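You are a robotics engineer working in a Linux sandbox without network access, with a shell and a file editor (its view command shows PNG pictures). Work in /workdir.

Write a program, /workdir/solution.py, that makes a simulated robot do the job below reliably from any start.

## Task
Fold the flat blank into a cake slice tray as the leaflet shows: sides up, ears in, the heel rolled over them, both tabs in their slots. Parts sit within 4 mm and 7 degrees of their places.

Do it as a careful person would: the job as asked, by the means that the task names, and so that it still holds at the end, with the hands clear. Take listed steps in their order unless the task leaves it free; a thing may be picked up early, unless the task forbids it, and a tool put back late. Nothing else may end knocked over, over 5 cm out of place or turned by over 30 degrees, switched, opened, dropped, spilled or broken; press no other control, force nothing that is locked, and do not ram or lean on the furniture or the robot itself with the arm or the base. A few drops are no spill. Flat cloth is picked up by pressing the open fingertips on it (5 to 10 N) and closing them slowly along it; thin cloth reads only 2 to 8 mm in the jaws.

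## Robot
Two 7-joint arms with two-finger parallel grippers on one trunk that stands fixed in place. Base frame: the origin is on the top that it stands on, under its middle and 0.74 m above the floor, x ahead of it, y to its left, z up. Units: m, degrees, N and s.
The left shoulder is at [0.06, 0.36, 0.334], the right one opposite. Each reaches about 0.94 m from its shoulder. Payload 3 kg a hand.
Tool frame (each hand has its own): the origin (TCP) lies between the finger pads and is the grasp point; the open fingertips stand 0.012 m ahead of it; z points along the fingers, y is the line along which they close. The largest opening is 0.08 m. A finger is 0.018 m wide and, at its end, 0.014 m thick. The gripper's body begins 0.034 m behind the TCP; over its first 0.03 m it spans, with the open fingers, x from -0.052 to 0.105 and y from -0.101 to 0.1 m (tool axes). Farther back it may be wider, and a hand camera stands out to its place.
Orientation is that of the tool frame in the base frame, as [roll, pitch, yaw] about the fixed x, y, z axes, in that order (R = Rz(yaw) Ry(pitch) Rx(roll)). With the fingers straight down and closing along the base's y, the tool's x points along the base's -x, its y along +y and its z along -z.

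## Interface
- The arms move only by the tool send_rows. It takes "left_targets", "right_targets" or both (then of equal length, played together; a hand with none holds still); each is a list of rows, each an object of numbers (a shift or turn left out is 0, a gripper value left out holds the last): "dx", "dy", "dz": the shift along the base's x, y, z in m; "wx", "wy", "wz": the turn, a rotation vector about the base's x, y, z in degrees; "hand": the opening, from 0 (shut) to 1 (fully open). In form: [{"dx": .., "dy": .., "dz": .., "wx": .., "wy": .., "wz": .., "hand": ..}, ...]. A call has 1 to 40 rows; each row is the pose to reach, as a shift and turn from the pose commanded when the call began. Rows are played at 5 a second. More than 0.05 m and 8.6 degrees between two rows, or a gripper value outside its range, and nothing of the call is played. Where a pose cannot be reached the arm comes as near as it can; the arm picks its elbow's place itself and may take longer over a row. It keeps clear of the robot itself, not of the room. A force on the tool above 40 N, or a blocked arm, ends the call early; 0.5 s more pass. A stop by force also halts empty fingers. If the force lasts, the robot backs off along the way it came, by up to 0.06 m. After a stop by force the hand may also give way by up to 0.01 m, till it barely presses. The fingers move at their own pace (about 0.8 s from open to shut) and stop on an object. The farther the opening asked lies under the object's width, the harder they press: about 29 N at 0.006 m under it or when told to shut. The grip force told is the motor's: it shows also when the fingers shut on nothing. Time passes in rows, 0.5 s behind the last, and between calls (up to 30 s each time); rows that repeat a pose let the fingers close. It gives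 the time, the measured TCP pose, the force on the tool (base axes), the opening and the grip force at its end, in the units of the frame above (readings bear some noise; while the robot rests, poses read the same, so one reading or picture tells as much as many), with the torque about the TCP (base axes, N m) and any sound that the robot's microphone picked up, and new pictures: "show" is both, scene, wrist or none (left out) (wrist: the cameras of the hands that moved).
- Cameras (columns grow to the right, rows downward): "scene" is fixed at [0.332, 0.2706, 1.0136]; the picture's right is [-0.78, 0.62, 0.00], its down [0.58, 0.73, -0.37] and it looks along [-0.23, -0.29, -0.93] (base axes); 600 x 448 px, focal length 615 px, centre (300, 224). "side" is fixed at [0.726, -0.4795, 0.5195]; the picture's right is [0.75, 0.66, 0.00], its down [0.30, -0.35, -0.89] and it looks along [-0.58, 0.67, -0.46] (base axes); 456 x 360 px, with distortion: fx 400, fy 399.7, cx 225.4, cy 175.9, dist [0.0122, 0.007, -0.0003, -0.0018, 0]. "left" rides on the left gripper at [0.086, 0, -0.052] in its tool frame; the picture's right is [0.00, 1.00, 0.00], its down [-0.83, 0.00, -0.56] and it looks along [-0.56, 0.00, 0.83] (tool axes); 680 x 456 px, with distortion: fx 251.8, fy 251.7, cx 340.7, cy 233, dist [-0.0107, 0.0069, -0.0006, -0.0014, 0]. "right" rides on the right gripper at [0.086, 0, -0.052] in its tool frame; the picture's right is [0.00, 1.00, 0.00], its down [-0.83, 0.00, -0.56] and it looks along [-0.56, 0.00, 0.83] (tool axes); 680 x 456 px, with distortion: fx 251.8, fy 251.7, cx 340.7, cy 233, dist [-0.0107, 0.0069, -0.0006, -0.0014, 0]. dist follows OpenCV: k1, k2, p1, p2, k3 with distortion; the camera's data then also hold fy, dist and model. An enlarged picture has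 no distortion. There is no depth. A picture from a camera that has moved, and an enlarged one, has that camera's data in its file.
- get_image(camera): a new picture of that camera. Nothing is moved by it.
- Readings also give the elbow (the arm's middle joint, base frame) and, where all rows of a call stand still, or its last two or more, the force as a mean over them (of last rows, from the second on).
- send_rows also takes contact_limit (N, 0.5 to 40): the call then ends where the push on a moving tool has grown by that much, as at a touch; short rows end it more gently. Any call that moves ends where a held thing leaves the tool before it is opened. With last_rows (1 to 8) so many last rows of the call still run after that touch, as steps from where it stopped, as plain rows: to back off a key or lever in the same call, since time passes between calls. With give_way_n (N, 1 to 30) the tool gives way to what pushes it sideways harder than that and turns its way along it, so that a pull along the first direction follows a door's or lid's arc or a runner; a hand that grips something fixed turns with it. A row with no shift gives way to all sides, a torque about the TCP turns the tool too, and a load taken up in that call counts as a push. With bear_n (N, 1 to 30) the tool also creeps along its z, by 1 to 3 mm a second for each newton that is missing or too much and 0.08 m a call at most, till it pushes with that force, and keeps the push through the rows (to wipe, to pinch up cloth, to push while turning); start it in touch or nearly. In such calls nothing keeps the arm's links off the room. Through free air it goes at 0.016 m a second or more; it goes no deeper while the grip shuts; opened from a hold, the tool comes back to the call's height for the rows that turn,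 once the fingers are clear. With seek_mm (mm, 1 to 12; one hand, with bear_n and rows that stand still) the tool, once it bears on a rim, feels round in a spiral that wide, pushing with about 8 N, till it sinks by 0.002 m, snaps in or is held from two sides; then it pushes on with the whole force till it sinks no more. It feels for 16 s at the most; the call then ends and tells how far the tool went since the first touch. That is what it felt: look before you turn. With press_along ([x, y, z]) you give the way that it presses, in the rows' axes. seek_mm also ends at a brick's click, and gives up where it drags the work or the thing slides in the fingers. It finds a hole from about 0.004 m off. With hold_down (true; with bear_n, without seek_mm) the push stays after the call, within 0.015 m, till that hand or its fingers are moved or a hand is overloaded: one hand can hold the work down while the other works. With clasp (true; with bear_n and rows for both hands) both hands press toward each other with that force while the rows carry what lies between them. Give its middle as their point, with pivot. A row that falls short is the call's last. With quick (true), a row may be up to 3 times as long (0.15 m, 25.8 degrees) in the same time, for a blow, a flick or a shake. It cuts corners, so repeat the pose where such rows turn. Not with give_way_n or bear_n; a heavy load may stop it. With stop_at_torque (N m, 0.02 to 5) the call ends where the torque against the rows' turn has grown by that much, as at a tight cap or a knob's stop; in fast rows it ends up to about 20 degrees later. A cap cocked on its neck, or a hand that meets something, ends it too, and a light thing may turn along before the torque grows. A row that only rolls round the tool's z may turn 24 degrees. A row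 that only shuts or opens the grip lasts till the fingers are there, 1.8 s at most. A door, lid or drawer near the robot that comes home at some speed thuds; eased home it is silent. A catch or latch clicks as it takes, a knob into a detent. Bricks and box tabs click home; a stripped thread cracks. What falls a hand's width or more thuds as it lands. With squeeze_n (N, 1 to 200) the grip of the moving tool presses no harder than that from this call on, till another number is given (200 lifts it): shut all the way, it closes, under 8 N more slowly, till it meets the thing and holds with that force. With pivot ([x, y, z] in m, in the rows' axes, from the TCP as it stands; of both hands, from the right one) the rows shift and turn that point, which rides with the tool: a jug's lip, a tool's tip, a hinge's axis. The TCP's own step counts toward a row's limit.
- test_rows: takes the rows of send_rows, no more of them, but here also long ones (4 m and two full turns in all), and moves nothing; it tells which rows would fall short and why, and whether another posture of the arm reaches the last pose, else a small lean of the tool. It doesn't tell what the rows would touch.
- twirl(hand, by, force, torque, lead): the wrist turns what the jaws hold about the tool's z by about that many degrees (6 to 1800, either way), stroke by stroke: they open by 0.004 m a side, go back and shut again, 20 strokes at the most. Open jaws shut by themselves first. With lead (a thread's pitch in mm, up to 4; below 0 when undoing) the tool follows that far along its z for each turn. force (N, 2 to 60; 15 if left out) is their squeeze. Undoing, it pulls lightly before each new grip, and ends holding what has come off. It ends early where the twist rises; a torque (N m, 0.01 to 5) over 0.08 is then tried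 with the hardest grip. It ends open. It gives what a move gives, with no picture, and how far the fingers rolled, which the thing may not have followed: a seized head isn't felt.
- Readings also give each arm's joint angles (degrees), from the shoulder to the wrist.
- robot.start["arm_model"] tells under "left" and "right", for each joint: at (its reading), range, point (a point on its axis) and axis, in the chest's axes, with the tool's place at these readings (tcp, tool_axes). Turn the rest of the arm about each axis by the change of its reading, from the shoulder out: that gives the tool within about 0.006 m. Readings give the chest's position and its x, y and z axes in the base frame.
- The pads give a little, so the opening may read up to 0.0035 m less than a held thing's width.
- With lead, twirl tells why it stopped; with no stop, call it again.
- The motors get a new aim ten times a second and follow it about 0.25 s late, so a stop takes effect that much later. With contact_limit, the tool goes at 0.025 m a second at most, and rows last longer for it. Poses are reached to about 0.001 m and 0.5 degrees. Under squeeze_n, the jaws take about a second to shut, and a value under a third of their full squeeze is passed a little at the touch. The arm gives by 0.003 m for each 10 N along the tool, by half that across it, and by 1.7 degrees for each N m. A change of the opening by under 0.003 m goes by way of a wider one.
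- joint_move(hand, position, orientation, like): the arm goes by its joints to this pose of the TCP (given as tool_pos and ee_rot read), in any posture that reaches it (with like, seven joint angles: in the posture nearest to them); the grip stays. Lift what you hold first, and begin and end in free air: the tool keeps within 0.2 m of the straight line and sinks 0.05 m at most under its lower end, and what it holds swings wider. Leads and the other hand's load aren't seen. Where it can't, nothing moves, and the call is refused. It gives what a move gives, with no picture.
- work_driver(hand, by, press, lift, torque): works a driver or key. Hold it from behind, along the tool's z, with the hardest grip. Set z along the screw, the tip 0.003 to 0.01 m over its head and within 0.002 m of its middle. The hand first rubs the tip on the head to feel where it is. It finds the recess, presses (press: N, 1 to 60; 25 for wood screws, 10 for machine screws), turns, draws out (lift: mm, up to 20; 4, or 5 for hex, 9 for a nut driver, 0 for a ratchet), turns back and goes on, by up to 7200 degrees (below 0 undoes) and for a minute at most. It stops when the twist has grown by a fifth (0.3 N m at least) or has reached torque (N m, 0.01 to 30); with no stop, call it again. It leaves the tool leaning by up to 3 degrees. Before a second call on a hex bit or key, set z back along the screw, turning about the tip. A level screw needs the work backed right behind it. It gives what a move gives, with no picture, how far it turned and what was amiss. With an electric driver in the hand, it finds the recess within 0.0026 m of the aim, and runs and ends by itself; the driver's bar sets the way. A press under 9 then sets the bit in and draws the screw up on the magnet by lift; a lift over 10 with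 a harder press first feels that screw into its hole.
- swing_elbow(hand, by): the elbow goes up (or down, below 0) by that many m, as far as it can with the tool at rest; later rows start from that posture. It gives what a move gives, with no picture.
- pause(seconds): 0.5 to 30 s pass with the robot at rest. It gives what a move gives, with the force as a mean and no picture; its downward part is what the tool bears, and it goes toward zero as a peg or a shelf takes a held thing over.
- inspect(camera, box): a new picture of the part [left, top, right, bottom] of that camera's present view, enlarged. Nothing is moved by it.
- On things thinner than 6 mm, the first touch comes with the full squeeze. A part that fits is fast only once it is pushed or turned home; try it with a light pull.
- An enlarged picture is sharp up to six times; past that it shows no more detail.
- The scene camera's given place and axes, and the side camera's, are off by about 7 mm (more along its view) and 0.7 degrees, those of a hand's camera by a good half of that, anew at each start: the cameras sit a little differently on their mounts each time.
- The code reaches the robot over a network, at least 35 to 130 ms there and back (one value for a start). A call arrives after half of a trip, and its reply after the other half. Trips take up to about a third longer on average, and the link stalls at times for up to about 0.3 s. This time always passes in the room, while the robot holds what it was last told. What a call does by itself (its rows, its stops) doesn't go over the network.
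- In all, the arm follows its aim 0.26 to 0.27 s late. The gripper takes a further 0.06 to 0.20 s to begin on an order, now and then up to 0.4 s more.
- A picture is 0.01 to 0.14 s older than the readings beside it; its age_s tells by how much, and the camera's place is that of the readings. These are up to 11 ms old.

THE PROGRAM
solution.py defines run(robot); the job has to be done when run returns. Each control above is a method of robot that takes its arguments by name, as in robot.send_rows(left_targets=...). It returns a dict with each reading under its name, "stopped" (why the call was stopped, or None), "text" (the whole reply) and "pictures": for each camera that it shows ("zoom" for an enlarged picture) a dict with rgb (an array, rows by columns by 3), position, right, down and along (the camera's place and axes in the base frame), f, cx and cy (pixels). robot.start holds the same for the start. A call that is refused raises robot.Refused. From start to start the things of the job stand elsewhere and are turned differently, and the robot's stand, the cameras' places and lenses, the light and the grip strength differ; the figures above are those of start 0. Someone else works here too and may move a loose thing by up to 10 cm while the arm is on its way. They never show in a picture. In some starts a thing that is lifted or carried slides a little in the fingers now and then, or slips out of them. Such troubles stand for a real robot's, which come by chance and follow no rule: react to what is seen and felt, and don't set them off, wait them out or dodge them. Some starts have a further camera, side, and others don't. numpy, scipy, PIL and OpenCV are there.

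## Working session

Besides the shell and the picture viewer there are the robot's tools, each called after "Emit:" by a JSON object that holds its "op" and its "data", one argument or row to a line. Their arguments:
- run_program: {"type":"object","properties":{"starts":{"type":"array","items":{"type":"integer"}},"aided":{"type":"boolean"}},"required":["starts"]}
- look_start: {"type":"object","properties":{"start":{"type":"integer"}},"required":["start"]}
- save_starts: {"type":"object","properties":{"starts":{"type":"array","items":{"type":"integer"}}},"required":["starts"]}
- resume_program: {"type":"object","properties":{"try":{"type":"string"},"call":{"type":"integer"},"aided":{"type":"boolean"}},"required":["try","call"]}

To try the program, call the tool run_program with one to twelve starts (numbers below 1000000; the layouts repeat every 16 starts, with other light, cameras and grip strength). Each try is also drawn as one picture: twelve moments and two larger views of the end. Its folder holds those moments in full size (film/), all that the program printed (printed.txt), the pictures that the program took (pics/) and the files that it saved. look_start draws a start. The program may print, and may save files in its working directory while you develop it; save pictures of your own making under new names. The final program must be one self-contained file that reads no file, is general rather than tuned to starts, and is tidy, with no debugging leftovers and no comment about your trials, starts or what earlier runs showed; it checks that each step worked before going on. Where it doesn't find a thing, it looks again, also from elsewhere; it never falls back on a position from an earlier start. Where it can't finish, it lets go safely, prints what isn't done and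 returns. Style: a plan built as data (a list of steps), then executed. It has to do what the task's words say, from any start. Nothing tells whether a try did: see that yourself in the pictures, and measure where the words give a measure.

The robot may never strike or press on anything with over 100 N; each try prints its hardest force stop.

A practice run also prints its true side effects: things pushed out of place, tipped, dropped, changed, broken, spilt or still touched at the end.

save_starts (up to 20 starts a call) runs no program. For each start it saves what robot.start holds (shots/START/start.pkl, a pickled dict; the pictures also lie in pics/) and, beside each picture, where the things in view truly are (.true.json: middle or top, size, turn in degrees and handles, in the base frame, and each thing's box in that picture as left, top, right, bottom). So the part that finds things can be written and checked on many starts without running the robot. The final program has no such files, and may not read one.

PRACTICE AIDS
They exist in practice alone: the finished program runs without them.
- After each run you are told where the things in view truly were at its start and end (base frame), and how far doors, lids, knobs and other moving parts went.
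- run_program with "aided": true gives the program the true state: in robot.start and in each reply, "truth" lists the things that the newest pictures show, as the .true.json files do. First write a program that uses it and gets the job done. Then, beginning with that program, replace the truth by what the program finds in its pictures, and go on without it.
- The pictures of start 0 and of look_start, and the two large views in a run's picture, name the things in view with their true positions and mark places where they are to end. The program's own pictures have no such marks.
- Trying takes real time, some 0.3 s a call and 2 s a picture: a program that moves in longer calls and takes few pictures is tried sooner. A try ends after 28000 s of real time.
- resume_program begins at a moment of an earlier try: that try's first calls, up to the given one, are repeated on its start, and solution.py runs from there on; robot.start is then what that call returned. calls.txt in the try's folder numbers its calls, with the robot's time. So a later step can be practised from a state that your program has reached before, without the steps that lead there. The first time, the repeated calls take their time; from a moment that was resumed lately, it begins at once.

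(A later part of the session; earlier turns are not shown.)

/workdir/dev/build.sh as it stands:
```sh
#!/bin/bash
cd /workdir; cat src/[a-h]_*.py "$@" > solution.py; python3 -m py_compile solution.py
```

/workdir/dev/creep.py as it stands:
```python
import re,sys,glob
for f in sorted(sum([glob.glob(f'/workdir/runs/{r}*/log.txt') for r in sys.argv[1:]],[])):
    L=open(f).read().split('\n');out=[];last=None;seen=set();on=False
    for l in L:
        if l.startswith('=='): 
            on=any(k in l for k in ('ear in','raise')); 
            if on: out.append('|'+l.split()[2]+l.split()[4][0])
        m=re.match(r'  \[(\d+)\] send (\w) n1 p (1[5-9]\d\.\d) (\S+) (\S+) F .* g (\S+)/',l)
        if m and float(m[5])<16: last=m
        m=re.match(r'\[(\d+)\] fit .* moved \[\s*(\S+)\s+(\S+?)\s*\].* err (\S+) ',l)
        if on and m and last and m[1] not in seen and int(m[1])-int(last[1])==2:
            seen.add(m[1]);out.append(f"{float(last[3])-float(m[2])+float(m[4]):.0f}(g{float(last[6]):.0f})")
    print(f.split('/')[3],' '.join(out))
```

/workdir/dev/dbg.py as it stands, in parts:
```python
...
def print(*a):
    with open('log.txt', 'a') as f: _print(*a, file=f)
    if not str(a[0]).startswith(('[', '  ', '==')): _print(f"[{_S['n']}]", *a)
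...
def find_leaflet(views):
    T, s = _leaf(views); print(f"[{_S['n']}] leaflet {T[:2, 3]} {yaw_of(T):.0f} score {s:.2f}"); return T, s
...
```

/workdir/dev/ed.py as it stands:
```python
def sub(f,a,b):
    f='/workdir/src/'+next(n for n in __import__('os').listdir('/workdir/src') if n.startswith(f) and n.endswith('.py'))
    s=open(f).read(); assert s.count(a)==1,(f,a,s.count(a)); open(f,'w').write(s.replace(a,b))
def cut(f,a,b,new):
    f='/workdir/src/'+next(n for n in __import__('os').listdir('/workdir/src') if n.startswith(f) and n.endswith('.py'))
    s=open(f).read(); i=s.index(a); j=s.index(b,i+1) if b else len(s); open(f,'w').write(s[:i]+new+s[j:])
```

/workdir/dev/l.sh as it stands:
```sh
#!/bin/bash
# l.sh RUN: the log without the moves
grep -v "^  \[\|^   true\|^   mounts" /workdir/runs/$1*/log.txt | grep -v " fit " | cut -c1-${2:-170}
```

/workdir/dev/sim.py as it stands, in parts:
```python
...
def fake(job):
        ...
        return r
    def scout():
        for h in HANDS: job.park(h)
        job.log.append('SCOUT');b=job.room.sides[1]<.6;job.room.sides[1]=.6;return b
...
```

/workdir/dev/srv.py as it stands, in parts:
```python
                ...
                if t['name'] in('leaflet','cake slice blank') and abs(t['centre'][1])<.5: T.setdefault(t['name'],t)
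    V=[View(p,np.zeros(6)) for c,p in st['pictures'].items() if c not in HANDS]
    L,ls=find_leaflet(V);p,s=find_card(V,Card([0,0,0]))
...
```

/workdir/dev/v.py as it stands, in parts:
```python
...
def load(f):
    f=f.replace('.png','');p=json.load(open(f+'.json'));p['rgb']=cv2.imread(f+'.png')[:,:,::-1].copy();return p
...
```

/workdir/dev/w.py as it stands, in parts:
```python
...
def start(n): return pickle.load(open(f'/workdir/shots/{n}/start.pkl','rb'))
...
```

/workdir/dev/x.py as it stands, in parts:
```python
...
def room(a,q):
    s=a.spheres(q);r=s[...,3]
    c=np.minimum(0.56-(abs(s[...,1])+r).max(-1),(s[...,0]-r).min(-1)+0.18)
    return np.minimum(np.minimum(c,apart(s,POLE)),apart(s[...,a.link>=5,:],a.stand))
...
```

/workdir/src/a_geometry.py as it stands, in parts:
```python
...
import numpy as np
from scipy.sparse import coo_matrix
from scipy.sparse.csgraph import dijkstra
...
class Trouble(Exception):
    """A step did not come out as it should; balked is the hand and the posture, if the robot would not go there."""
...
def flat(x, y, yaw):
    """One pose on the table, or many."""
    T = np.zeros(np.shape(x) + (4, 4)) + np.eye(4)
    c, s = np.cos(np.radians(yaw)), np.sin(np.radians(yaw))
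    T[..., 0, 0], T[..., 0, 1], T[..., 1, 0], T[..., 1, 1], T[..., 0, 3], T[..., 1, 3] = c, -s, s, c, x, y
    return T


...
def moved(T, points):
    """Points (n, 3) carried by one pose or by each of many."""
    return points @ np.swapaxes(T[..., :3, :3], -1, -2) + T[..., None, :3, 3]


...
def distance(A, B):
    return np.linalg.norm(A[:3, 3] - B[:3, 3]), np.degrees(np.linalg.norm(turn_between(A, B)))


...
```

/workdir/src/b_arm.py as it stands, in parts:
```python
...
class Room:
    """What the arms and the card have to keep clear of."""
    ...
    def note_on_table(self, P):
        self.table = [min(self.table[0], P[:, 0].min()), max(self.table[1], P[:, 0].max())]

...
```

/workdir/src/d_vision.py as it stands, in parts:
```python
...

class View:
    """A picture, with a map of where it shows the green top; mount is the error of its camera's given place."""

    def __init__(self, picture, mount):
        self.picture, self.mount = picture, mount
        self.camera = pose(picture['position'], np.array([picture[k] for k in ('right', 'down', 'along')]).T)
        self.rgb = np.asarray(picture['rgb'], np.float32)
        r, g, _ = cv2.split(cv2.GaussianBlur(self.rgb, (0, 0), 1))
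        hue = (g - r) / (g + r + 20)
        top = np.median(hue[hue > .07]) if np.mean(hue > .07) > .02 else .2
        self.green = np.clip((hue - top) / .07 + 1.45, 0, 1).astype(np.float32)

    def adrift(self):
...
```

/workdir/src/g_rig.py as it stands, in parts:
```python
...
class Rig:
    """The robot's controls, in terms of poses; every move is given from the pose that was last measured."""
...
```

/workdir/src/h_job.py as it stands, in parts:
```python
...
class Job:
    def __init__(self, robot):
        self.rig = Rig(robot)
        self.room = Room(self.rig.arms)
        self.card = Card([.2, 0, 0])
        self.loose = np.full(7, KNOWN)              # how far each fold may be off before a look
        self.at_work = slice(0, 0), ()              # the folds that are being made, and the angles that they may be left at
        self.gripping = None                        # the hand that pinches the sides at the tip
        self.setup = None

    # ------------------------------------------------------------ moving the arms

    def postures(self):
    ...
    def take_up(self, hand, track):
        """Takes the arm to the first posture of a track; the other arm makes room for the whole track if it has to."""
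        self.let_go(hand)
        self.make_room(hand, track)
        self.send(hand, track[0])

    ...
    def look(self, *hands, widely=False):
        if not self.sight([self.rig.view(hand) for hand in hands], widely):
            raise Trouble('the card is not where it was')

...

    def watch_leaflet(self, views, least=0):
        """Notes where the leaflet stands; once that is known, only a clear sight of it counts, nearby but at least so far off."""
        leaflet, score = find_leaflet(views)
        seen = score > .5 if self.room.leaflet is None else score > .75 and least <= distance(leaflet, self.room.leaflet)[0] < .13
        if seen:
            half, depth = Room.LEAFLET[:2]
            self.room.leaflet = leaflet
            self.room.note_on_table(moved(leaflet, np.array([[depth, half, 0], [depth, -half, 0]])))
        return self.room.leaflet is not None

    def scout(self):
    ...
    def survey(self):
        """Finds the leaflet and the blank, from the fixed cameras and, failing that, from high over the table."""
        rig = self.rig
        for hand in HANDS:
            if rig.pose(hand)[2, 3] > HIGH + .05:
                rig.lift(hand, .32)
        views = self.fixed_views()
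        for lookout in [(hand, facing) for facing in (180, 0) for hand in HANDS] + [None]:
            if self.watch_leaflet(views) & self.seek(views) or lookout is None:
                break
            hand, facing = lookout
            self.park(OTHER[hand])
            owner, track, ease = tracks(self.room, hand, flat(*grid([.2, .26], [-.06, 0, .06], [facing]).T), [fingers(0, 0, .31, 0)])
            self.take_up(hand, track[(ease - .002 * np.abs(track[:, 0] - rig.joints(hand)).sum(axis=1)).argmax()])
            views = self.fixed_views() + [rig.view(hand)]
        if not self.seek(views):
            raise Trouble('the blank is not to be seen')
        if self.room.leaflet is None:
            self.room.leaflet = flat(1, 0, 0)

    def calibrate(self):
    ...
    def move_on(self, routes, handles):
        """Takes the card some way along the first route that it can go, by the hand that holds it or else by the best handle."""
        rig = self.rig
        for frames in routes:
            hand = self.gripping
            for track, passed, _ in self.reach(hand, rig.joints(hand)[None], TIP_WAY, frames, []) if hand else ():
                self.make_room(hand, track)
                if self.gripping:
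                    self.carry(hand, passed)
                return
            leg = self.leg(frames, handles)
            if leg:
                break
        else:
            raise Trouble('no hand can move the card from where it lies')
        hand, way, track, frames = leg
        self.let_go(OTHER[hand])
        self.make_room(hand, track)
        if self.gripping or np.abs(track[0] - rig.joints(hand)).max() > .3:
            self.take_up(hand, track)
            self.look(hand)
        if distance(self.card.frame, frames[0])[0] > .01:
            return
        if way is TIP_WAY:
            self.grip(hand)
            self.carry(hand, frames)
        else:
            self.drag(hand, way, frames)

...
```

View /workdir/view/g.png

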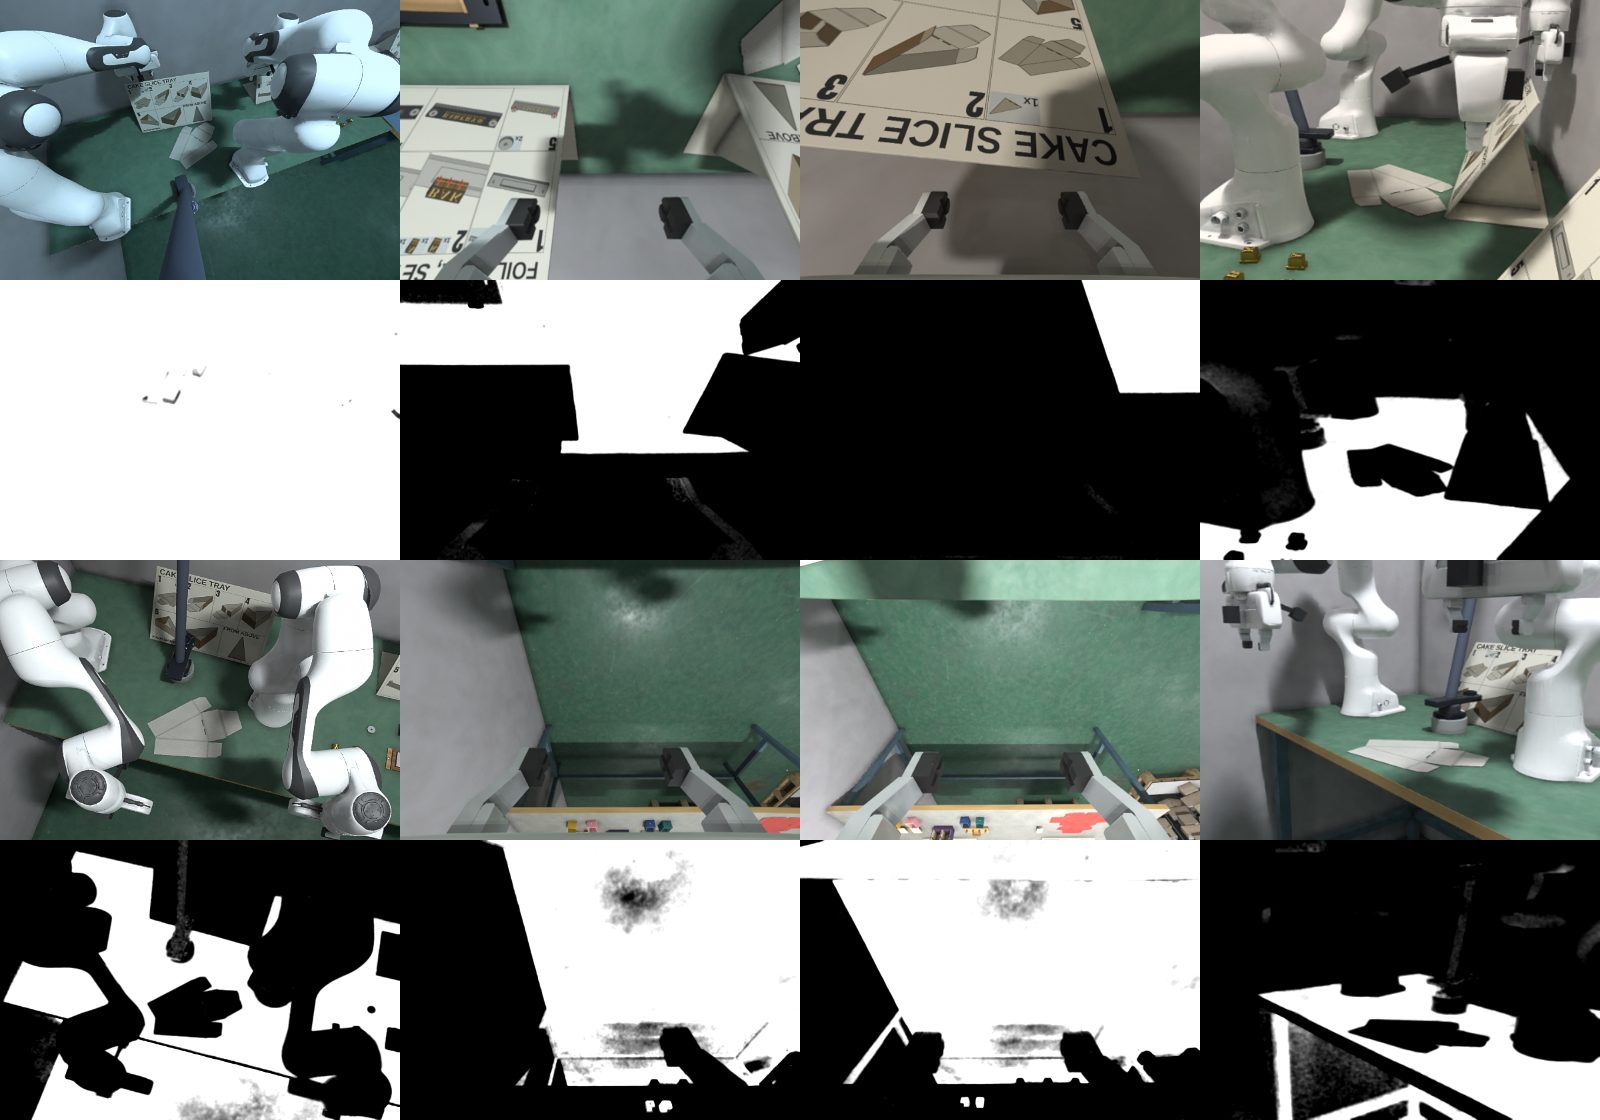

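```bash
cd /workdir; cat > /tmp/h.py <<'EOF'
import sys,glob,json,pickle
import numpy as np, cv2
from scipy.ndimage import gaussian_filter1d
from scipy.signal import find_peaks
out={}
for d in sorted(glob.glob('/workdir/shots/*'),key=lambda d:int(d.split('/')[-1])):
    st=pickle.load(open(d+'/start.pkl','rb'));n=int(d.split('/')[-1])
    for c,p in st['pictures'].items():
        rgb=np.asarray(p['rgb'],np.float32);r,g,b=cv2.split(cv2.GaussianBlur(rgb,(0,0),1));hue=(g-r)/(g+r+20)
        h,e=np.histogram(hue,np.arange(-.3,.6,.005));h=gaussian_filter1d(h/hue.size,1.5)
        pk=find_peaks(h,prominence=.0015)[0]
        top=np.median(hue[hue>.07]) if np.mean(hue>.07)>.02 else .2
        out.setdefault(c,[]).append((top,n,' '.join(f'{e[i]:.2f}({h[max(i-4,0):i+5].sum():.2f})' for i in pk)))
for c,l in out.items():
    print(c)
    l.sort()
    for t in l[:7]+l[-6:]: print('  %.3f %d %s'%t)
EOF
python3 /tmp/h.py
```

```text
scene
  0.088 132 -0.05(0.41) 0.07(0.31)
  0.092 105 0.08(0.56) 0.21(0.29)
  0.097 120 -0.02(0.49) 0.10(0.35)
  0.103 11 -0.03(0.66) 0.10(0.22)
  0.104 6 -0.01(0.54) 0.10(0.32)
  0.105 134 -0.02(0.56) 0.11(0.32)
  0.107 106 -0.01(0.61) 0.11(0.28)
  0.143 100 0.02(0.44) 0.14(0.34)
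  0.144 119 0.02(0.33) 0.15(0.55)
  0.145 30 0.02(0.43) 0.15(0.38)
  0.147 7 0.02(0.39) 0.15(0.45)
  0.149 112 0.02(0.45) 0.15(0.41)
  0.170 114 0.04(0.38) 0.17(0.43)
right
  0.097 126 -0.03(0.53) 0.10(0.36)
  0.099 124 -0.03(0.65) 0.10(0.24)
  0.105 130 -0.02(0.62) 0.10(0.27)
  0.105 4 -0.02(0.63) 0.11(0.28)
  0.107 46 -0.02(0.54) 0.11(0.38)
  0.108 103 -0.02(0.71) 0.11(0.16)
  0.109 11 -0.02(0.65) 0.11(0.26)
  0.148 1 0.02(0.68) 0.15(0.22)
  0.151 100 0.03(0.66) 0.15(0.24)
  0.151 102 0.02(0.62) 0.15(0.30)
  0.159 121 0.03(0.64) 0.16(0.25)
  0.200 7 0.00(0.92)
  0.200 133 -0.03(0.97)
left
  0.090 12 -0.03(0.68) 0.09(0.24)
  0.095 133 -0.03(0.71) 0.10(0.21)
  0.102 131 -0.02(0.73) 0.10(0.17)
  0.102 109 -0.02(0.67) 0.10(0.24)
  0.103 134 -0.03(0.77) 0.10(0.15)
  0.105 103 -0.01(0.65) 0.10(0.29)
  0.105 46 -0.02(0.81) 0.11(0.11)
  0.147 119 0.02(0.58) 0.15(0.32)
  0.150 102 0.02(0.80) 0.15(0.15)
  0.154 104 0.02(0.28) 0.16(0.38)
  0.200 2 0.00(0.91)
  0.200 130 -0.03(0.95)
  0.200 137 -0.01(0.92) 0.13(0.01)
side
  0.086 128 -0.04(0.65) 0.08(0.19)
  0.090 2 -0.04(0.51) 0.09(0.27)
  0.095 134 -0.03(0.64) 0.10(0.25)
  0.096 131 -0.03(0.66) 0.10(0.22)
  0.098 132 -0.03(0.45) 0.10(0.38)
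  0.106 130 -0.02(0.44) 0.10(0.31)
  0.106 106 -0.02(0.74) 0.11(0.17)
  0.150 129 0.02(0.55) 0.15(0.25)
  0.151 1 0.02(0.56) 0.15(0.22)
  0.152 116 0.02(0.50) 0.15(0.27)
  0.156 13 0.03(0.60) 0.16(0.18)
  0.162 119 0.04(0.66) 0.16(0.20)
  0.200 101 -0.19(0.02) -0.11(0.58) -0.04(0.07) 0.02(0.18)
```

```bash
cd /workdir; cat > /tmp/h.py <<'EOF'
import sys,glob,json,pickle
import numpy as np, cv2
from scipy.ndimage import gaussian_filter1d
from scipy.signal import find_peaks
def level(hue):
    counts, bins = np.histogram(hue, np.arange(-.4, .6, .005))
    common = bins[find_peaks(gaussian_filter1d(counts / hue.size, 2), prominence=.001)[0]]
    return (np.median(hue[hue > common[-1] - .055]) if np.ptp(common) > .08 else common[-1] + .125), common
fs=sorted(glob.glob('/workdir/shots/*/pics/*.png'))+sorted(glob.glob('/workdir/runs/07[01]*/pics/*.png'))+sorted(glob.glob('/workdir/runs/06[89]*/pics/*.png'))
print(len(fs));D=[]
for f in fs:
    rgb=cv2.imread(f)[...,::-1].astype(np.float32);r,g,b=cv2.split(cv2.GaussianBlur(rgb,(0,0),1));hue=(g-r)/(g+r+20)
    top=np.median(hue[hue>.07]) if np.mean(hue>.07)>.02 else .2
    new,c=level(hue);D.append(new-top)
    if abs(new-top)>.008: print(f[9:],f'{top:.3f} {new:.3f}',c.round(2),f'{np.mean(hue>.07):.2f}')
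print(np.percentile(D,[1,5,50,95,99]))
EOF
python3 /tmp/h.py
```

```text
1262
shots/101/pics/000_side.png 0.200 0.011 [-0.19 -0.11 -0.04  0.02] 0.00
shots/105/pics/000_scene.png 0.092 0.213 [0.08 0.21] 0.97
shots/130/pics/000_left.png 0.200 0.090 [-0.03] 0.00
shots/132/pics/000_scene.png 0.088 0.078 [-0.05  0.07] 0.32
shots/133/pics/000_right.png 0.200 0.090 [-0.03] 0.00
shots/137/pics/000_left.png 0.200 0.132 [-0.01  0.13] 0.01
shots/2/pics/000_left.png 0.200 0.125 [0.] 0.01
shots/7/pics/000_right.png 0.200 0.125 [0.] 0.00
runs/070_start2/pics/000_left.png 0.200 0.125 [0.] 0.01
runs/068_start2/pics/000_left.png 0.200 0.125 [0.] 0.01
runs/069_start2/pics/000_left.png 0.200 0.125 [0.] 0.01
[-1.97913319e-03 -7.91310146e-04 -7.53104687e-05  1.75015628e-04
  1.18131861e-03]
```

```bash
cd /workdir; cat > /tmp/e.py <<'EOF'
exec(open('/workdir/dev/ed.py').read())
sub('d','''        top = np.median(hue[hue > .07]) if np.mean(hue > .07) > .02 else .2
        self.green = np.clip((hue - top) / .07 + 1.45, 0, 1).astype(np.float32)
''','''        self.green = np.clip((hue - green_level(hue)) / .07 + 1.45, 0, 1).astype(np.float32)
''')
sub('d','''class View:
''','''def green_level(hue):
    """The hue of the green top under this camera's colour cast: the highest common one, if it stands out from the greys."""
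    counts, bins = np.histogram(hue, np.arange(-.5, .7, .005))
    common = bins[find_peaks(gaussian_filter1d(counts / hue.size, 2), prominence=.001)[0]]
    return np.median(hue[hue > common[-1] - .055]) if np.ptp(common) > .08 else common[-1] + .125


class View:
''')
sub('a','''from scipy.sparse import coo''','''from scipy.ndimage import gaussian_filter1d
from scipy.signal import find_peaks
from scipy.sparse import coo''')
sub('h','''            self.take_up(hand, track)
            self.look(hand)
        if distance''','''            self.take_up(hand, track)
        self.look(hand)
        if distance''')
EOF
python3 /tmp/e.py; python3 dev/srv.py 105 101 132
cat > /tmp/q.py <<'EOF'
import sys,glob,json,pickle
exec(''.join(open(f).read() for f in sorted(glob.glob('/workdir/src/[a-h]_*.py'))))
R=[]
for d in sorted(glob.glob('/workdir/shots/*'),key=lambda d:int(d.split('/')[-1])):
    st=pickle.load(open(d+'/start.pkl','rb'));n=int(d.split('/')[-1])
    for c,p in st['pictures'].items():
        v=View(p,np.zeros(6));r,g,b=cv2.split(cv2.GaussianBlur(v.rgb,(0,0),1));hue=(g-r)/(g+r+20)
        noise=np.median(np.abs(hue-cv2.GaussianBlur(hue,(0,0),4)))*1.48
        gr=v.rgb.mean(-1);m=np.hypot(cv2.Sobel(gr,cv2.CV_32F,1,0),cv2.Sobel(gr,cv2.CV_32F,0,1));gb=cv2.GaussianBlur(gr,(0,0),2);mb=np.hypot(cv2.Sobel(gb,cv2.CV_32F,1,0),cv2.Sobel(gb,cv2.CV_32F,0,1))
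        k=mb>np.percentile(mb,99)
        R.append((n,c,green_level(hue),noise,np.percentile(gr,90),np.percentile(m[k],80)/np.percentile(mb[k],80),np.mean(v.rgb.max(-1)>253)))
for i,name in ((2,'top'),(3,'noise'),(4,'bright'),(5,'sharp'),(6,'sat')):
    S=sorted(R,key=lambda r:r[i]);print(name,'median %.3f'%S[len(S)//2][i]);print('  low',[f'{r[0]}{r[1]} {r[i]:.3f}' for r in S[:8]]);print('  high',[f'{r[0]}{r[1]} {r[i]:.3f}' for r in S[-8:]])
print([ (n,len(pickle.load(open(f'/workdir/shots/{n}/start.pkl','rb'))['pictures'])) for n in range(16)])
EOF
python3 /tmp/q.py
```

```text
105 9 2 leaf 0.89 err -0 10 0 | card 0.91 err 12 -4 -1 | hands [0.59 0.02 0.28] [ 0.4  -0.54  0.27]
101 5 2 leaf 0.78 err 14 15 -0 | card 0.84 err 14 12 0 | hands [0.47 0.14 0.26] [ 0.48 -0.23  0.33]
132 4 2 leaf 0.90 err 6 10 -0 | card 0.96 err -8 -8 -0 | hands [0.56 0.01 0.33] [ 0.41 -0.31  0.31]
top median 0.123
  low ['101side 0.011', '132scene 0.078', '128side 0.084', '2side 0.088', '12left 0.090', '130left 0.090', '133right 0.090', '134side 0.095']
  high ['1side 0.152', '116side 0.152', '104left 0.155', '13side 0.158', '121right 0.159', '119side 0.164', '114scene 0.171', '105scene 0.213']
noise median 0.002
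  low ['133right 0.001', '137left 0.001', '130left 0.001', '2left 0.001', '5right 0.001', '132left 0.001', '103left 0.002', '114left 0.002']
  high ['120left 0.004', '112left 0.005', '130side 0.005', '10left 0.005', '111left 0.005', '104left 0.005', '128left 0.005', '0left 0.005']
bright median 192.333
  low ['10left 120.000', '128left 130.667', '7left 133.333', '11left 134.667', '15right 136.000', '0left 138.333', '0right 139.333', '106left 140.667']
  high ['132scene 232.000', '15scene 233.333', '46scene 235.000', '129scene 235.000', '123side 235.333', '114left 238.333', '138scene 250.333', '18scene 251.000']
sharp median 2.476
  low ['103left 1.697', '11left 1.766', '20left 1.843', '131right 1.870', '7left 1.871', '115right 1.873', '113right 1.899', '8right 1.904']
  high ['3left 3.111', '118scene 3.114', '108scene 3.159', '122scene 3.168', '115scene 3.183', '10scene 3.202', '20scene 3.210', '15scene 3.241']
sat median 0.000
  low ['0right 0.000', '0left 0.000', '1right 0.000', '1left 0.000', '2left 0.000', '3right 0.000', '3left 0.000', '4left 0.000']
  high ['101side 0.068', '127scene 0.071', '129scene 0.073', '46scene 0.076', '105scene 0.077', '132scene 0.090', '18scene 0.097', '138scene 0.102']
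[(0, 4), (1, 4), (2, 4), (3, 4), (4, 4), (5, 4), (6, 4), (7, 4), (8, 4), (9, 4), (10, 4), (11, 4), (12, 4), (13, 4), (14, 4), (15, 4)]
```

```bash
cd /workdir; sed -i "s/if c not in HANDS\]/if c not in HANDS and c!=os.environ.get('NO')]/; s/^import sys,glob/import os,sys,glob/" dev/srv.py; export OMP_NUM_THREADS=1 NO=side; (python3 dev/srv.py $(seq 100 119) > /tmp/a.txt &  python3 dev/srv.py $(seq 120 139) > /tmp/b.txt; wait); cat /tmp/a.txt /tmp/b.txt | sort -k2,2n | cut -d'|' -f1,2
```

```text
112 0 1 leaf 0.76 err ? [-0.108  0.023] 177 | card 0.98 err 4 -3 0 
128 0 1 leaf 0.80 err ? [-0.108  0.034] 176 | card 1.00 err -6 -0 0 
113 1 1 leaf 0.95 err 11 -2 -0 | card 0.91 err -4 -9 0 
129 1 1 leaf 0.81 err -5 2 -0 | card 0.99 err -1 6 -0 
114 2 1 leaf 0.95 err 5 -5 -1 | card 0.92 err 10 -10 0 
130 2 1 leaf 0.84 err -11 -9 0 | card 0.91 err -8 -13 -0 
115 3 1 leaf 0.79 err 10 4 0 | card 0.89 err -3 -8 -0 
131 3 1 leaf 0.98 err -5 -1 0 | card 0.93 err 4 5 1 
100 4 1 leaf 0.97 err 10 -1 -0 | card 0.96 err 12 -5 -1 
116 4 1 leaf 0.65 err -5 21 -2 | card 0.88 err -1 17 -0 
132 4 1 leaf 0.49 err 4 74 -3 | card 0.96 err -8 -8 -0 
101 5 1 leaf 0.95 err -18 13 1 | card 0.84 err 14 12 0 
117 5 1 leaf 0.91 err 1 -0 -0 | card 0.83 err 1 -1 -1 
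133 5 1 leaf 0.99 err 1 1 -0 | card 0.87 err -1 1 -1 
102 6 1 leaf 0.95 err 8 14 0 | card 0.87 err 17 -1 -1 
118 6 1 leaf 0.95 err -8 14 0 | card 0.86 err 12 9 0 
134 6 1 leaf 0.90 err -8 -2 0 | card 0.89 err -3 15 -0 
103 7 1 leaf 0.95 err 12 7 -1 | card 0.97 err 1 9 -0 
119 7 1 leaf 0.95 err 11 -9 -1 | card 0.99 err 12 7 -0 
135 7 1 leaf 0.98 err -4 7 1 | card 1.00 err -7 -1 1 
104 8 1 leaf 0.87 err ? [-0.081  0.007] 180 | card 0.98 err 10 7 0 
120 8 1 leaf 0.89 err ? [-0.065 -0.009] 180 | card 0.99 err -9 4 0 
136 8 1 leaf 0.87 err ? [-0.06  -0.003] -179 | card 0.97 err -9 -7 0 
105 9 1 leaf 0.84 err -0 10 -1 | card 0.91 err 12 -4 -1 
121 9 1 leaf 0.91 err 3 -17 0 | card 0.95 err -11 11 -0 
137 9 1 leaf 0.89 err 17 1 0 | card 0.97 err -9 -10 -0 
106 10 1 leaf 0.84 err ? [-0.087  0.066] 179 | card 0.98 err 0 12 -0 
122 10 1 leaf 0.60 err ? [-0.103  0.05 ] 179 | card 0.99 err -3 -3 1 
138 10 1 leaf 0.66 err ? [-0.092  0.039] 179 | card 0.98 err 18 0 -0 
107 11 1 leaf 0.98 err -3 -15 0 | card 0.89 err -12 -13 -0 
123 11 1 leaf 0.95 err 7 1 0 | card 0.86 err 4 -4 -1 
139 11 1 leaf 0.98 err -9 -10 0 | card 0.91 err -10 -0 -1 
108 12 1 leaf 0.66 err -10 1 -1 | card 0.98 err -11 4 -1 
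124 12 1 leaf 1.00 err -15 7 -1 | card 0.91 err -12 11 1 
109 13 1 leaf 0.92 err 5 3 -1 | card 0.99 err -1 3 -1 
125 13 1 leaf 0.96 err -1 -13 0 | card 1.00 err 11 1 -1 
110 14 1 leaf 0.97 err -1 2 -1 | card 0.70 err -4 -0 1 
126 14 1 leaf 0.93 err 11 -22 -1 | card 0.84 err -1 22 0 
111 15 1 leaf 0.90 err ? [-0.076  0.029] 177 | card 1.00 err 5 3 1 
127 15 1 leaf 0.82 err ? [-0.076  0.023] 176 | card 0.92 err 1 -3 -0 
```

```bash
cd /workdir; cat > /tmp/e.py <<'EOF'
exec(open('/workdir/dev/ed.py').read())
cut('h','    def watch_leaflet','    def scout','''    def watch_leaflet(self, views, least=0):
        """Notes where the leaflet stands; once that is known, only a clearer sight of it counts, nearby but at least so far off."""
        leaflet, score = find_leaflet(views)
        if score > self.clearest and (self.room.leaflet is None or least <= distance(leaflet, self.room.leaflet)[0] < .13):
            half, depth = Room.LEAFLET[:2]
            self.room.leaflet, self.clearest = leaflet, min(score, .75)
            self.room.note_on_table(moved(leaflet, np.array([[depth, half, 0], [depth, -half, 0]])))
        return self.room.leaflet is not None

''')
sub('h','''        self.setup = None

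    # ---''','''        self.setup = None
        self.clearest = .55                         # the score that a sight of the leaflet has to beat

    # ---''')
sub('h','''            self.room.leaflet = flat(1, 0, 0)
''','''            raise Trouble('the leaflet is not to be seen, so the arms cannot keep clear of it')
''')
EOF
python3 /tmp/e.py
cat > dev/blind.py <<'EOF'

_ri = Rig.__init__
def _bi(self, robot):
    _ri(self, robot); self.mounts.pop('side', None)
Rig.__init__ = _bi
_fv = Job.fixed_views; _seen = [0]
def _bf(self):
    V = _fv(self); _seen[0] += 1
    if self.room.leaflet is None or _seen[0] <= 2:
        for v in V: v.green = v.green * 0
    return V
Job.fixed_views = _bf
EOF
dev/build.sh dev/dbg.py dev/blind.py
```

```text
(no output)
```

Emit:
{"op": "run_program", "data": {
  "starts": [132,138,103,105],
  "aided": true
}}

```text
start 132: the program ran to its end; ended at 503 s after 243 calls; force stops 0; side effects: none; picture: runs/074_start132/film.png
truly, at the start (base frame, m): cake slice blank middle [0.187, -0.039, 0.001], turned -61.0 degrees; leaflet middle [0.478, -0.11, 0.133], turned -87.0 degrees; cake slice blank right side middle [0.223, -0.085, 0.001], turned to -0.0 degrees (shut 90.0, open 0.0); cake slice blank right ear middle [0.144, -0.166, 0.001], turned to -0.0 degrees (shut 107.0, open 0.0)
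truly, at the end (base frame, m): cake slice blank middle [0.336, 0.135, 0.001], turned -37.0 degrees
truly, parts that move: cake slice blank right side turns from 90 (shut) to 0 (open) degrees: -0 at the start, -0 to 118.4 on the way, 88.3 at the end; cake slice blank right ear turns from 107 (shut) to 0 (open) degrees: -0 at the start, -0 to 109.1 on the way, 107 at the end; cake slice blank left side turns from 90 (shut) to 0 (open) degrees: -0 at the start, -0 to 117.6 on the way, 87.4 at the end; cake slice blank heel wall turns from 90 (shut) to 0 (open) degrees: -0 at the start, -0.1 to 90.9 on the way, 90.2 at the end; cake slice blank left ear turns from 107 (shut) to 0 (open) degrees: -0 at the start, -0 to 107.1 on the way, 106.9 at the end; cake slice blank wall top turns from 90 (shut) to 0 (open) degrees: -0 at the start, -0 to 102.1 on the way, 87.4 at the end; cake slice blank inner wall turns from 90 (shut) to 0 (open) degrees: -0 at the start, -0 to 99.4 on the way, 91.9 at the end
[243] the tray is folded

start 138: the program ran to its end; ended at 589 s after 264 calls; force stops 0; side effects: none; picture: runs/074_start138/film.png
truly, at the start (base frame, m): cake slice blank middle [0.233, 0.068, 0.001], turned -151.0 degrees; cake slice blank left side middle [0.289, 0.086, 0.001], turned to -0.0 degrees (shut 90.0, open 0.0); cake slice blank left ear middle [0.266, 0.197, 0.001], turned to -0.0 degrees (shut 107.0, open 0.0); letter y block middle [0.15, 0.59, 0.012], turned -87.0 degrees; cake slice blank right side middle [0.188, 0.031, 0.001], turned to -0.0 degrees (shut 90.0, open 0.0)
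truly, at the end (base frame, m): cake slice blank middle [0.284, 0.206, 0.001], turned -20.0 degrees
truly, parts that move: cake slice blank left side turns from 90 (shut) to 0 (open) degrees: -0 at the start, -0 to 115.5 on the way, 87 at the end; cake slice blank left ear turns from 107 (shut) to 0 (open) degrees: -0 at the start, -0 to 107.2 on the way, 106.9 at the end; cake slice blank right side turns from 90 (shut) to 0 (open) degrees: -0 at the start, -0 to 118.4 on the way, 87.8 at the end; cake slice blank right ear turns from 107 (shut) to 0 (open) degrees: -0 at the start, -0 to 107.6 on the way, 107 at the end; cake slice blank heel wall turns from 90 (shut) to 0 (open) degrees: -0 at the start, -0.1 to 91.1 on the way, 90.4 at the end; cake slice blank wall top turns from 90 (shut) to 0 (open) degrees: -0 at the start, -0 to 102.8 on the way, 87.3 at the end; cake slice blank inner wall turns from 90 (shut) to 0 (open) degrees: -0 at the start, -0 to 100.6 on the way, 92 at the end
[264] the tray is folded

start 103: the program ran to its end; ended at 501 s after 255 calls; force stops 0; side effects: none; picture: runs/074_start103/film.png
truly, at the start (base frame, m): cake slice blank middle [0.293, -0.001, 0.001], turned -148.0 degrees; leaflet middle [0.514, -0.135, 0.133], turned -88.0 degrees; cake slice blank left side middle [0.347, 0.021, 0.001], turned to -0.0 degrees (shut 90.0, open 0.0); cake slice blank right side middle [0.249, -0.041, 0.001], turned to -0.0 degrees (shut 90.0, open 0.0); cake slice blank left ear middle [0.317, 0.13, 0.001], turned to -0.0 degrees (shut 107.0, open 0.0)
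truly, at the end (base frame, m): cake slice blank middle [0.374, 0.14, 0.001], turned -43.0 degrees
truly, parts that move: cake slice blank left side turns from 90 (shut) to 0 (open) degrees: -0 at the start, -0 to 119.4 on the way, 89.1 at the end; cake slice blank right side turns from 90 (shut) to 0 (open) degrees: -0 at the start, -0 to 118.1 on the way, 88 at the end; cake slice blank left ear turns from 107 (shut) to 0 (open) degrees: -0 at the start, -0 to 107.5 on the way, 107 at the end; cake slice blank right ear turns from 107 (shut) to 0 (open) degrees: -0 at the start, -0 to 107.1 on the way, 106.9 at the end; cake slice blank heel wall turns from 90 (shut) to 0 (open) degrees: -0 at the start, -0.1 to 90.7 on the way, 90.1 at the end; cake slice blank wall top turns from 90 (shut) to 0 (open) degrees: -0 at the start, -0 to 103.4 on the way, 87.6 at the end; cake slice blank inner wall turns from 90 (shut) to 0 (open) degrees: -0 at the start, -0 to 106.4 on the way, 91.7 at the end
[255] the tray is folded

start 105: the program ran to its end; ended at 497 s after 250 calls; force stops 0; side effects: none; picture: runs/074_start105/film.png
truly, at the start (base frame, m): cake slice blank middle [0.228, -0.094, 0.001], turned 35.0 degrees; leaflet middle [0.492, -0.094, 0.133], turned -97.0 degrees; leaflet middle [0.489, -0.81, 0.133], turned -90.0 degrees; letter e block middle [0.16, -0.56, 0.012], turned -80.0 degrees; letter y block middle [0.15, -0.49, 0.012], turned 93.0 degrees; cake slice blank right ear middle [0.359, -0.123, 0.001], turned to -0.0 degrees (shut 107.0, open 0.0); keeper plate middle [0.275, -0.81, 0.017], turned -90.0 degrees; keeper rest middle [0.275, -0.81, 0.007], turned -90.0 degrees; cake slice blank inner wall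 middle [0.331, -0.242, 0.001], turned to -0.0 degrees (shut 90.0, open 0.0); letter b block middle [0.08, -0.55, 0.012], turned -96.0 degrees; letter k block middle [0.07, -0.48, 0.012], turned -82.0 degrees; cake slice blank wall top middle [0.314, -0.217, 0.001], turned to -0.0 degrees (shut 90.0, open 0.0); cake slice blank right side middle [0.27, -0.052, 0.001], turned to -0.0 degrees (shut 90.0, open 0.0)
truly, at the end (base frame, m): cake slice blank middle [0.387, 0.168, 0.001], turned -29.0 degrees
truly, parts that move: cake slice blank right ear turns from 107 (shut) to 0 (open) degrees: -0 at the start, -0 to 107.3 on the way, 106.9 at the end; cake slice blank inner wall turns from 90 (shut) to 0 (open) degrees: -0 at the start, -0 to 102.4 on the way, 91.8 at the end; cake slice blank wall top turns from 90 (shut) to 0 (open) degrees: -0 at the start, -0 to 104.8 on the way, 87.5 at the end; cake slice blank right side turns from 90 (shut) to 0 (open) degrees: -0 at the start, -0 to 117.3 on the way, 87.6 at the end; cake slice blank left side turns from 90 (shut) to 0 (open) degrees: -0 at the start, -0 to 119.3 on the way, 88.1 at the end; cake slice blank heel wall turns from 90 (shut) to 0 (open) degrees: -0 at the start, -0.1 to 91.1 on the way, 90.2 at the end; cake slice blank left ear turns from 107 (shut) to 0 (open) degrees: -0 at the start, -0 to 107.7 on the way, 106.9 at the end
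[250] the tray is folded
```

```bash
cd /workdir; tar czf dev/keep/src_074.tgz src; for s in 132 138 103 105; do echo "#### $s"; dev/l.sh 074_start$s 130 | grep -v "setup\|leg \|^== "; done; python3 dev/creep.py 074_start132 074_start138 074_start103 074_start105
```

```text
#### 132
[2] leaflet [ 0.184 -0.366] -36 score 0.00
[2] find_card [-0.147 -0.358 -4.   ] score 0.00
[6] leaflet [ 0.387 -0.126] 3 score 0.83
[6] find_card [ 0.112 -0.083 28.667] score 0.64
[6] find_card [ 0.112 -0.083 28.667] score 0.64
[10] find_card [ 0.113 -0.076 28.   ] score 0.81
[23] find_card [ 0.108 -0.083 28.667] score 0.91
[24] leaflet [ 0.387 -0.115] 3 score 0.97
[25] leaflet [ 0.381 -0.115] 3 score 1.00
[86] leaflet [ 0.381 -0.115] 3 score 0.99
[118] leaflet [ 0.381 -0.115] 3 score 0.94
[178] leaflet [ 0.381 -0.115] 3 score 0.99
the tray is folded
#### 138
[2] leaflet [ 0.184 -0.366] -36 score 0.00
[2] find_card [-0.147 -0.358 -4.   ] score 0.00
[9] leaflet [ 0.461 -0.345] -33 score 0.30
[9] find_card [  0.189   0.144 298.667] score 0.77
[13] leaflet [ 0.467 -0.339] -36 score 0.30
[13] find_card [  0.191   0.146 298.667] score 0.79
[18] leaflet [-0.097  0.061] 177 score 0.83
[18] find_card [  0.193   0.146 298.667] score 0.98
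[18] find_card [  0.193   0.146 298.667] score 0.98
[20] find_card [  0.191   0.144 298.667] score 0.98
[34] find_card [  0.187   0.144 298.667] score 1.00
[35] leaflet [-0.103  0.055] 177 score 0.75
[36] leaflet [-0.097  0.055] 177 score 0.64
[88] leaflet [0.264 0.066] 27 score 0.48
[120] leaflet [0.216 0.098] 4 score 0.48
[163] leaflet [-0.092  0.013] 156 score 0.51
the tray is folded
#### 103
[3] leaflet [ 0.184 -0.366] -36 score 0.00
[3] find_card [-0.147 -0.358 -4.   ] score 0.00
[7] leaflet [ 0.419 -0.137] 1 score 0.89
[7] find_card [  0.247   0.073 302.   ] score 0.94
[7] find_card [  0.247   0.073 302.   ] score 0.94
[10] find_card [  0.244   0.073 302.667] score 0.94
[23] find_card [  0.244   0.075 302.667] score 0.98
[24] leaflet [ 0.419 -0.137] 1 score 0.84
[25] leaflet [ 0.424 -0.142] 3 score 0.54
[73] leaflet [ 0.216 -0.179] 16 score 0.42
[107] leaflet [ 0.419 -0.137] 1 score 0.75
[188] leaflet [ 0.408 -0.11 ] -20 score 0.46
the tray is folded
#### 105
[1] LEAFLET MOVED [0.492, -0.094, 0.133] [0.489, -0.81, 0.133] -90.0
[2] LEAFLET MOVED [0.489, -0.81, 0.133] [0.492, -0.094, 0.133] -97.0
[2] LEAFLET MOVED [0.492, -0.094, 0.133] [0.489, -0.81, 0.133] -90.0
[3] LEAFLET MOVED [0.489, -0.81, 0.133] [0.492, -0.094, 0.133] -97.0
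[3] LEAFLET MOVED [0.492, -0.094, 0.133] [0.489, -0.81, 0.133] -90.0
[3] leaflet [ 0.184 -0.366] -36 score 0.00
[3] find_card [-0.147 -0.358 -4.   ] score 0.00
[4] LEAFLET MOVED [0.489, -0.81, 0.133] [0.492, -0.094, 0.133] -97.0
[7] leaflet [ 0.403 -0.078] -7 score 0.91
[7] find_card [  0.283  -0.161 124.667] score 0.97
[7] find_card [  0.283  -0.161 124.667] score 0.97
[9] find_card [  0.281  -0.161 124.667] score 0.98
[25] find_card [  0.281  -0.161 124.667] score 0.98
[26] leaflet [ 0.403 -0.083] -7 score 0.90
[27] leaflet [ 0.397 -0.083] -7 score 0.83
[97] leaflet [0.184 0.082] -28 score 0.40
[132] leaflet [ 0.376 -0.329] -1 score 0.43
[145] LEAFLET MOVED [0.492, -0.094, 0.133] [0.493, -0.093, 0.133] -97.0
[173] leaflet [ 0.387 -0.083] -4 score 0.49
the tray is folded
074_start103 |turnl 166(g16) |turnr |raiseh 171(g44) 169(g17)
074_start105 |turnl 166(g16) |turnr |raiseh 171(g44) 165(g20)
074_start132 |turnl 166(g16) |turnr |raiseh 172(g44) 172(g14)
074_start138 |turnl 165(g16) |turnr |raiseh 171(g44) 167(g18)
```

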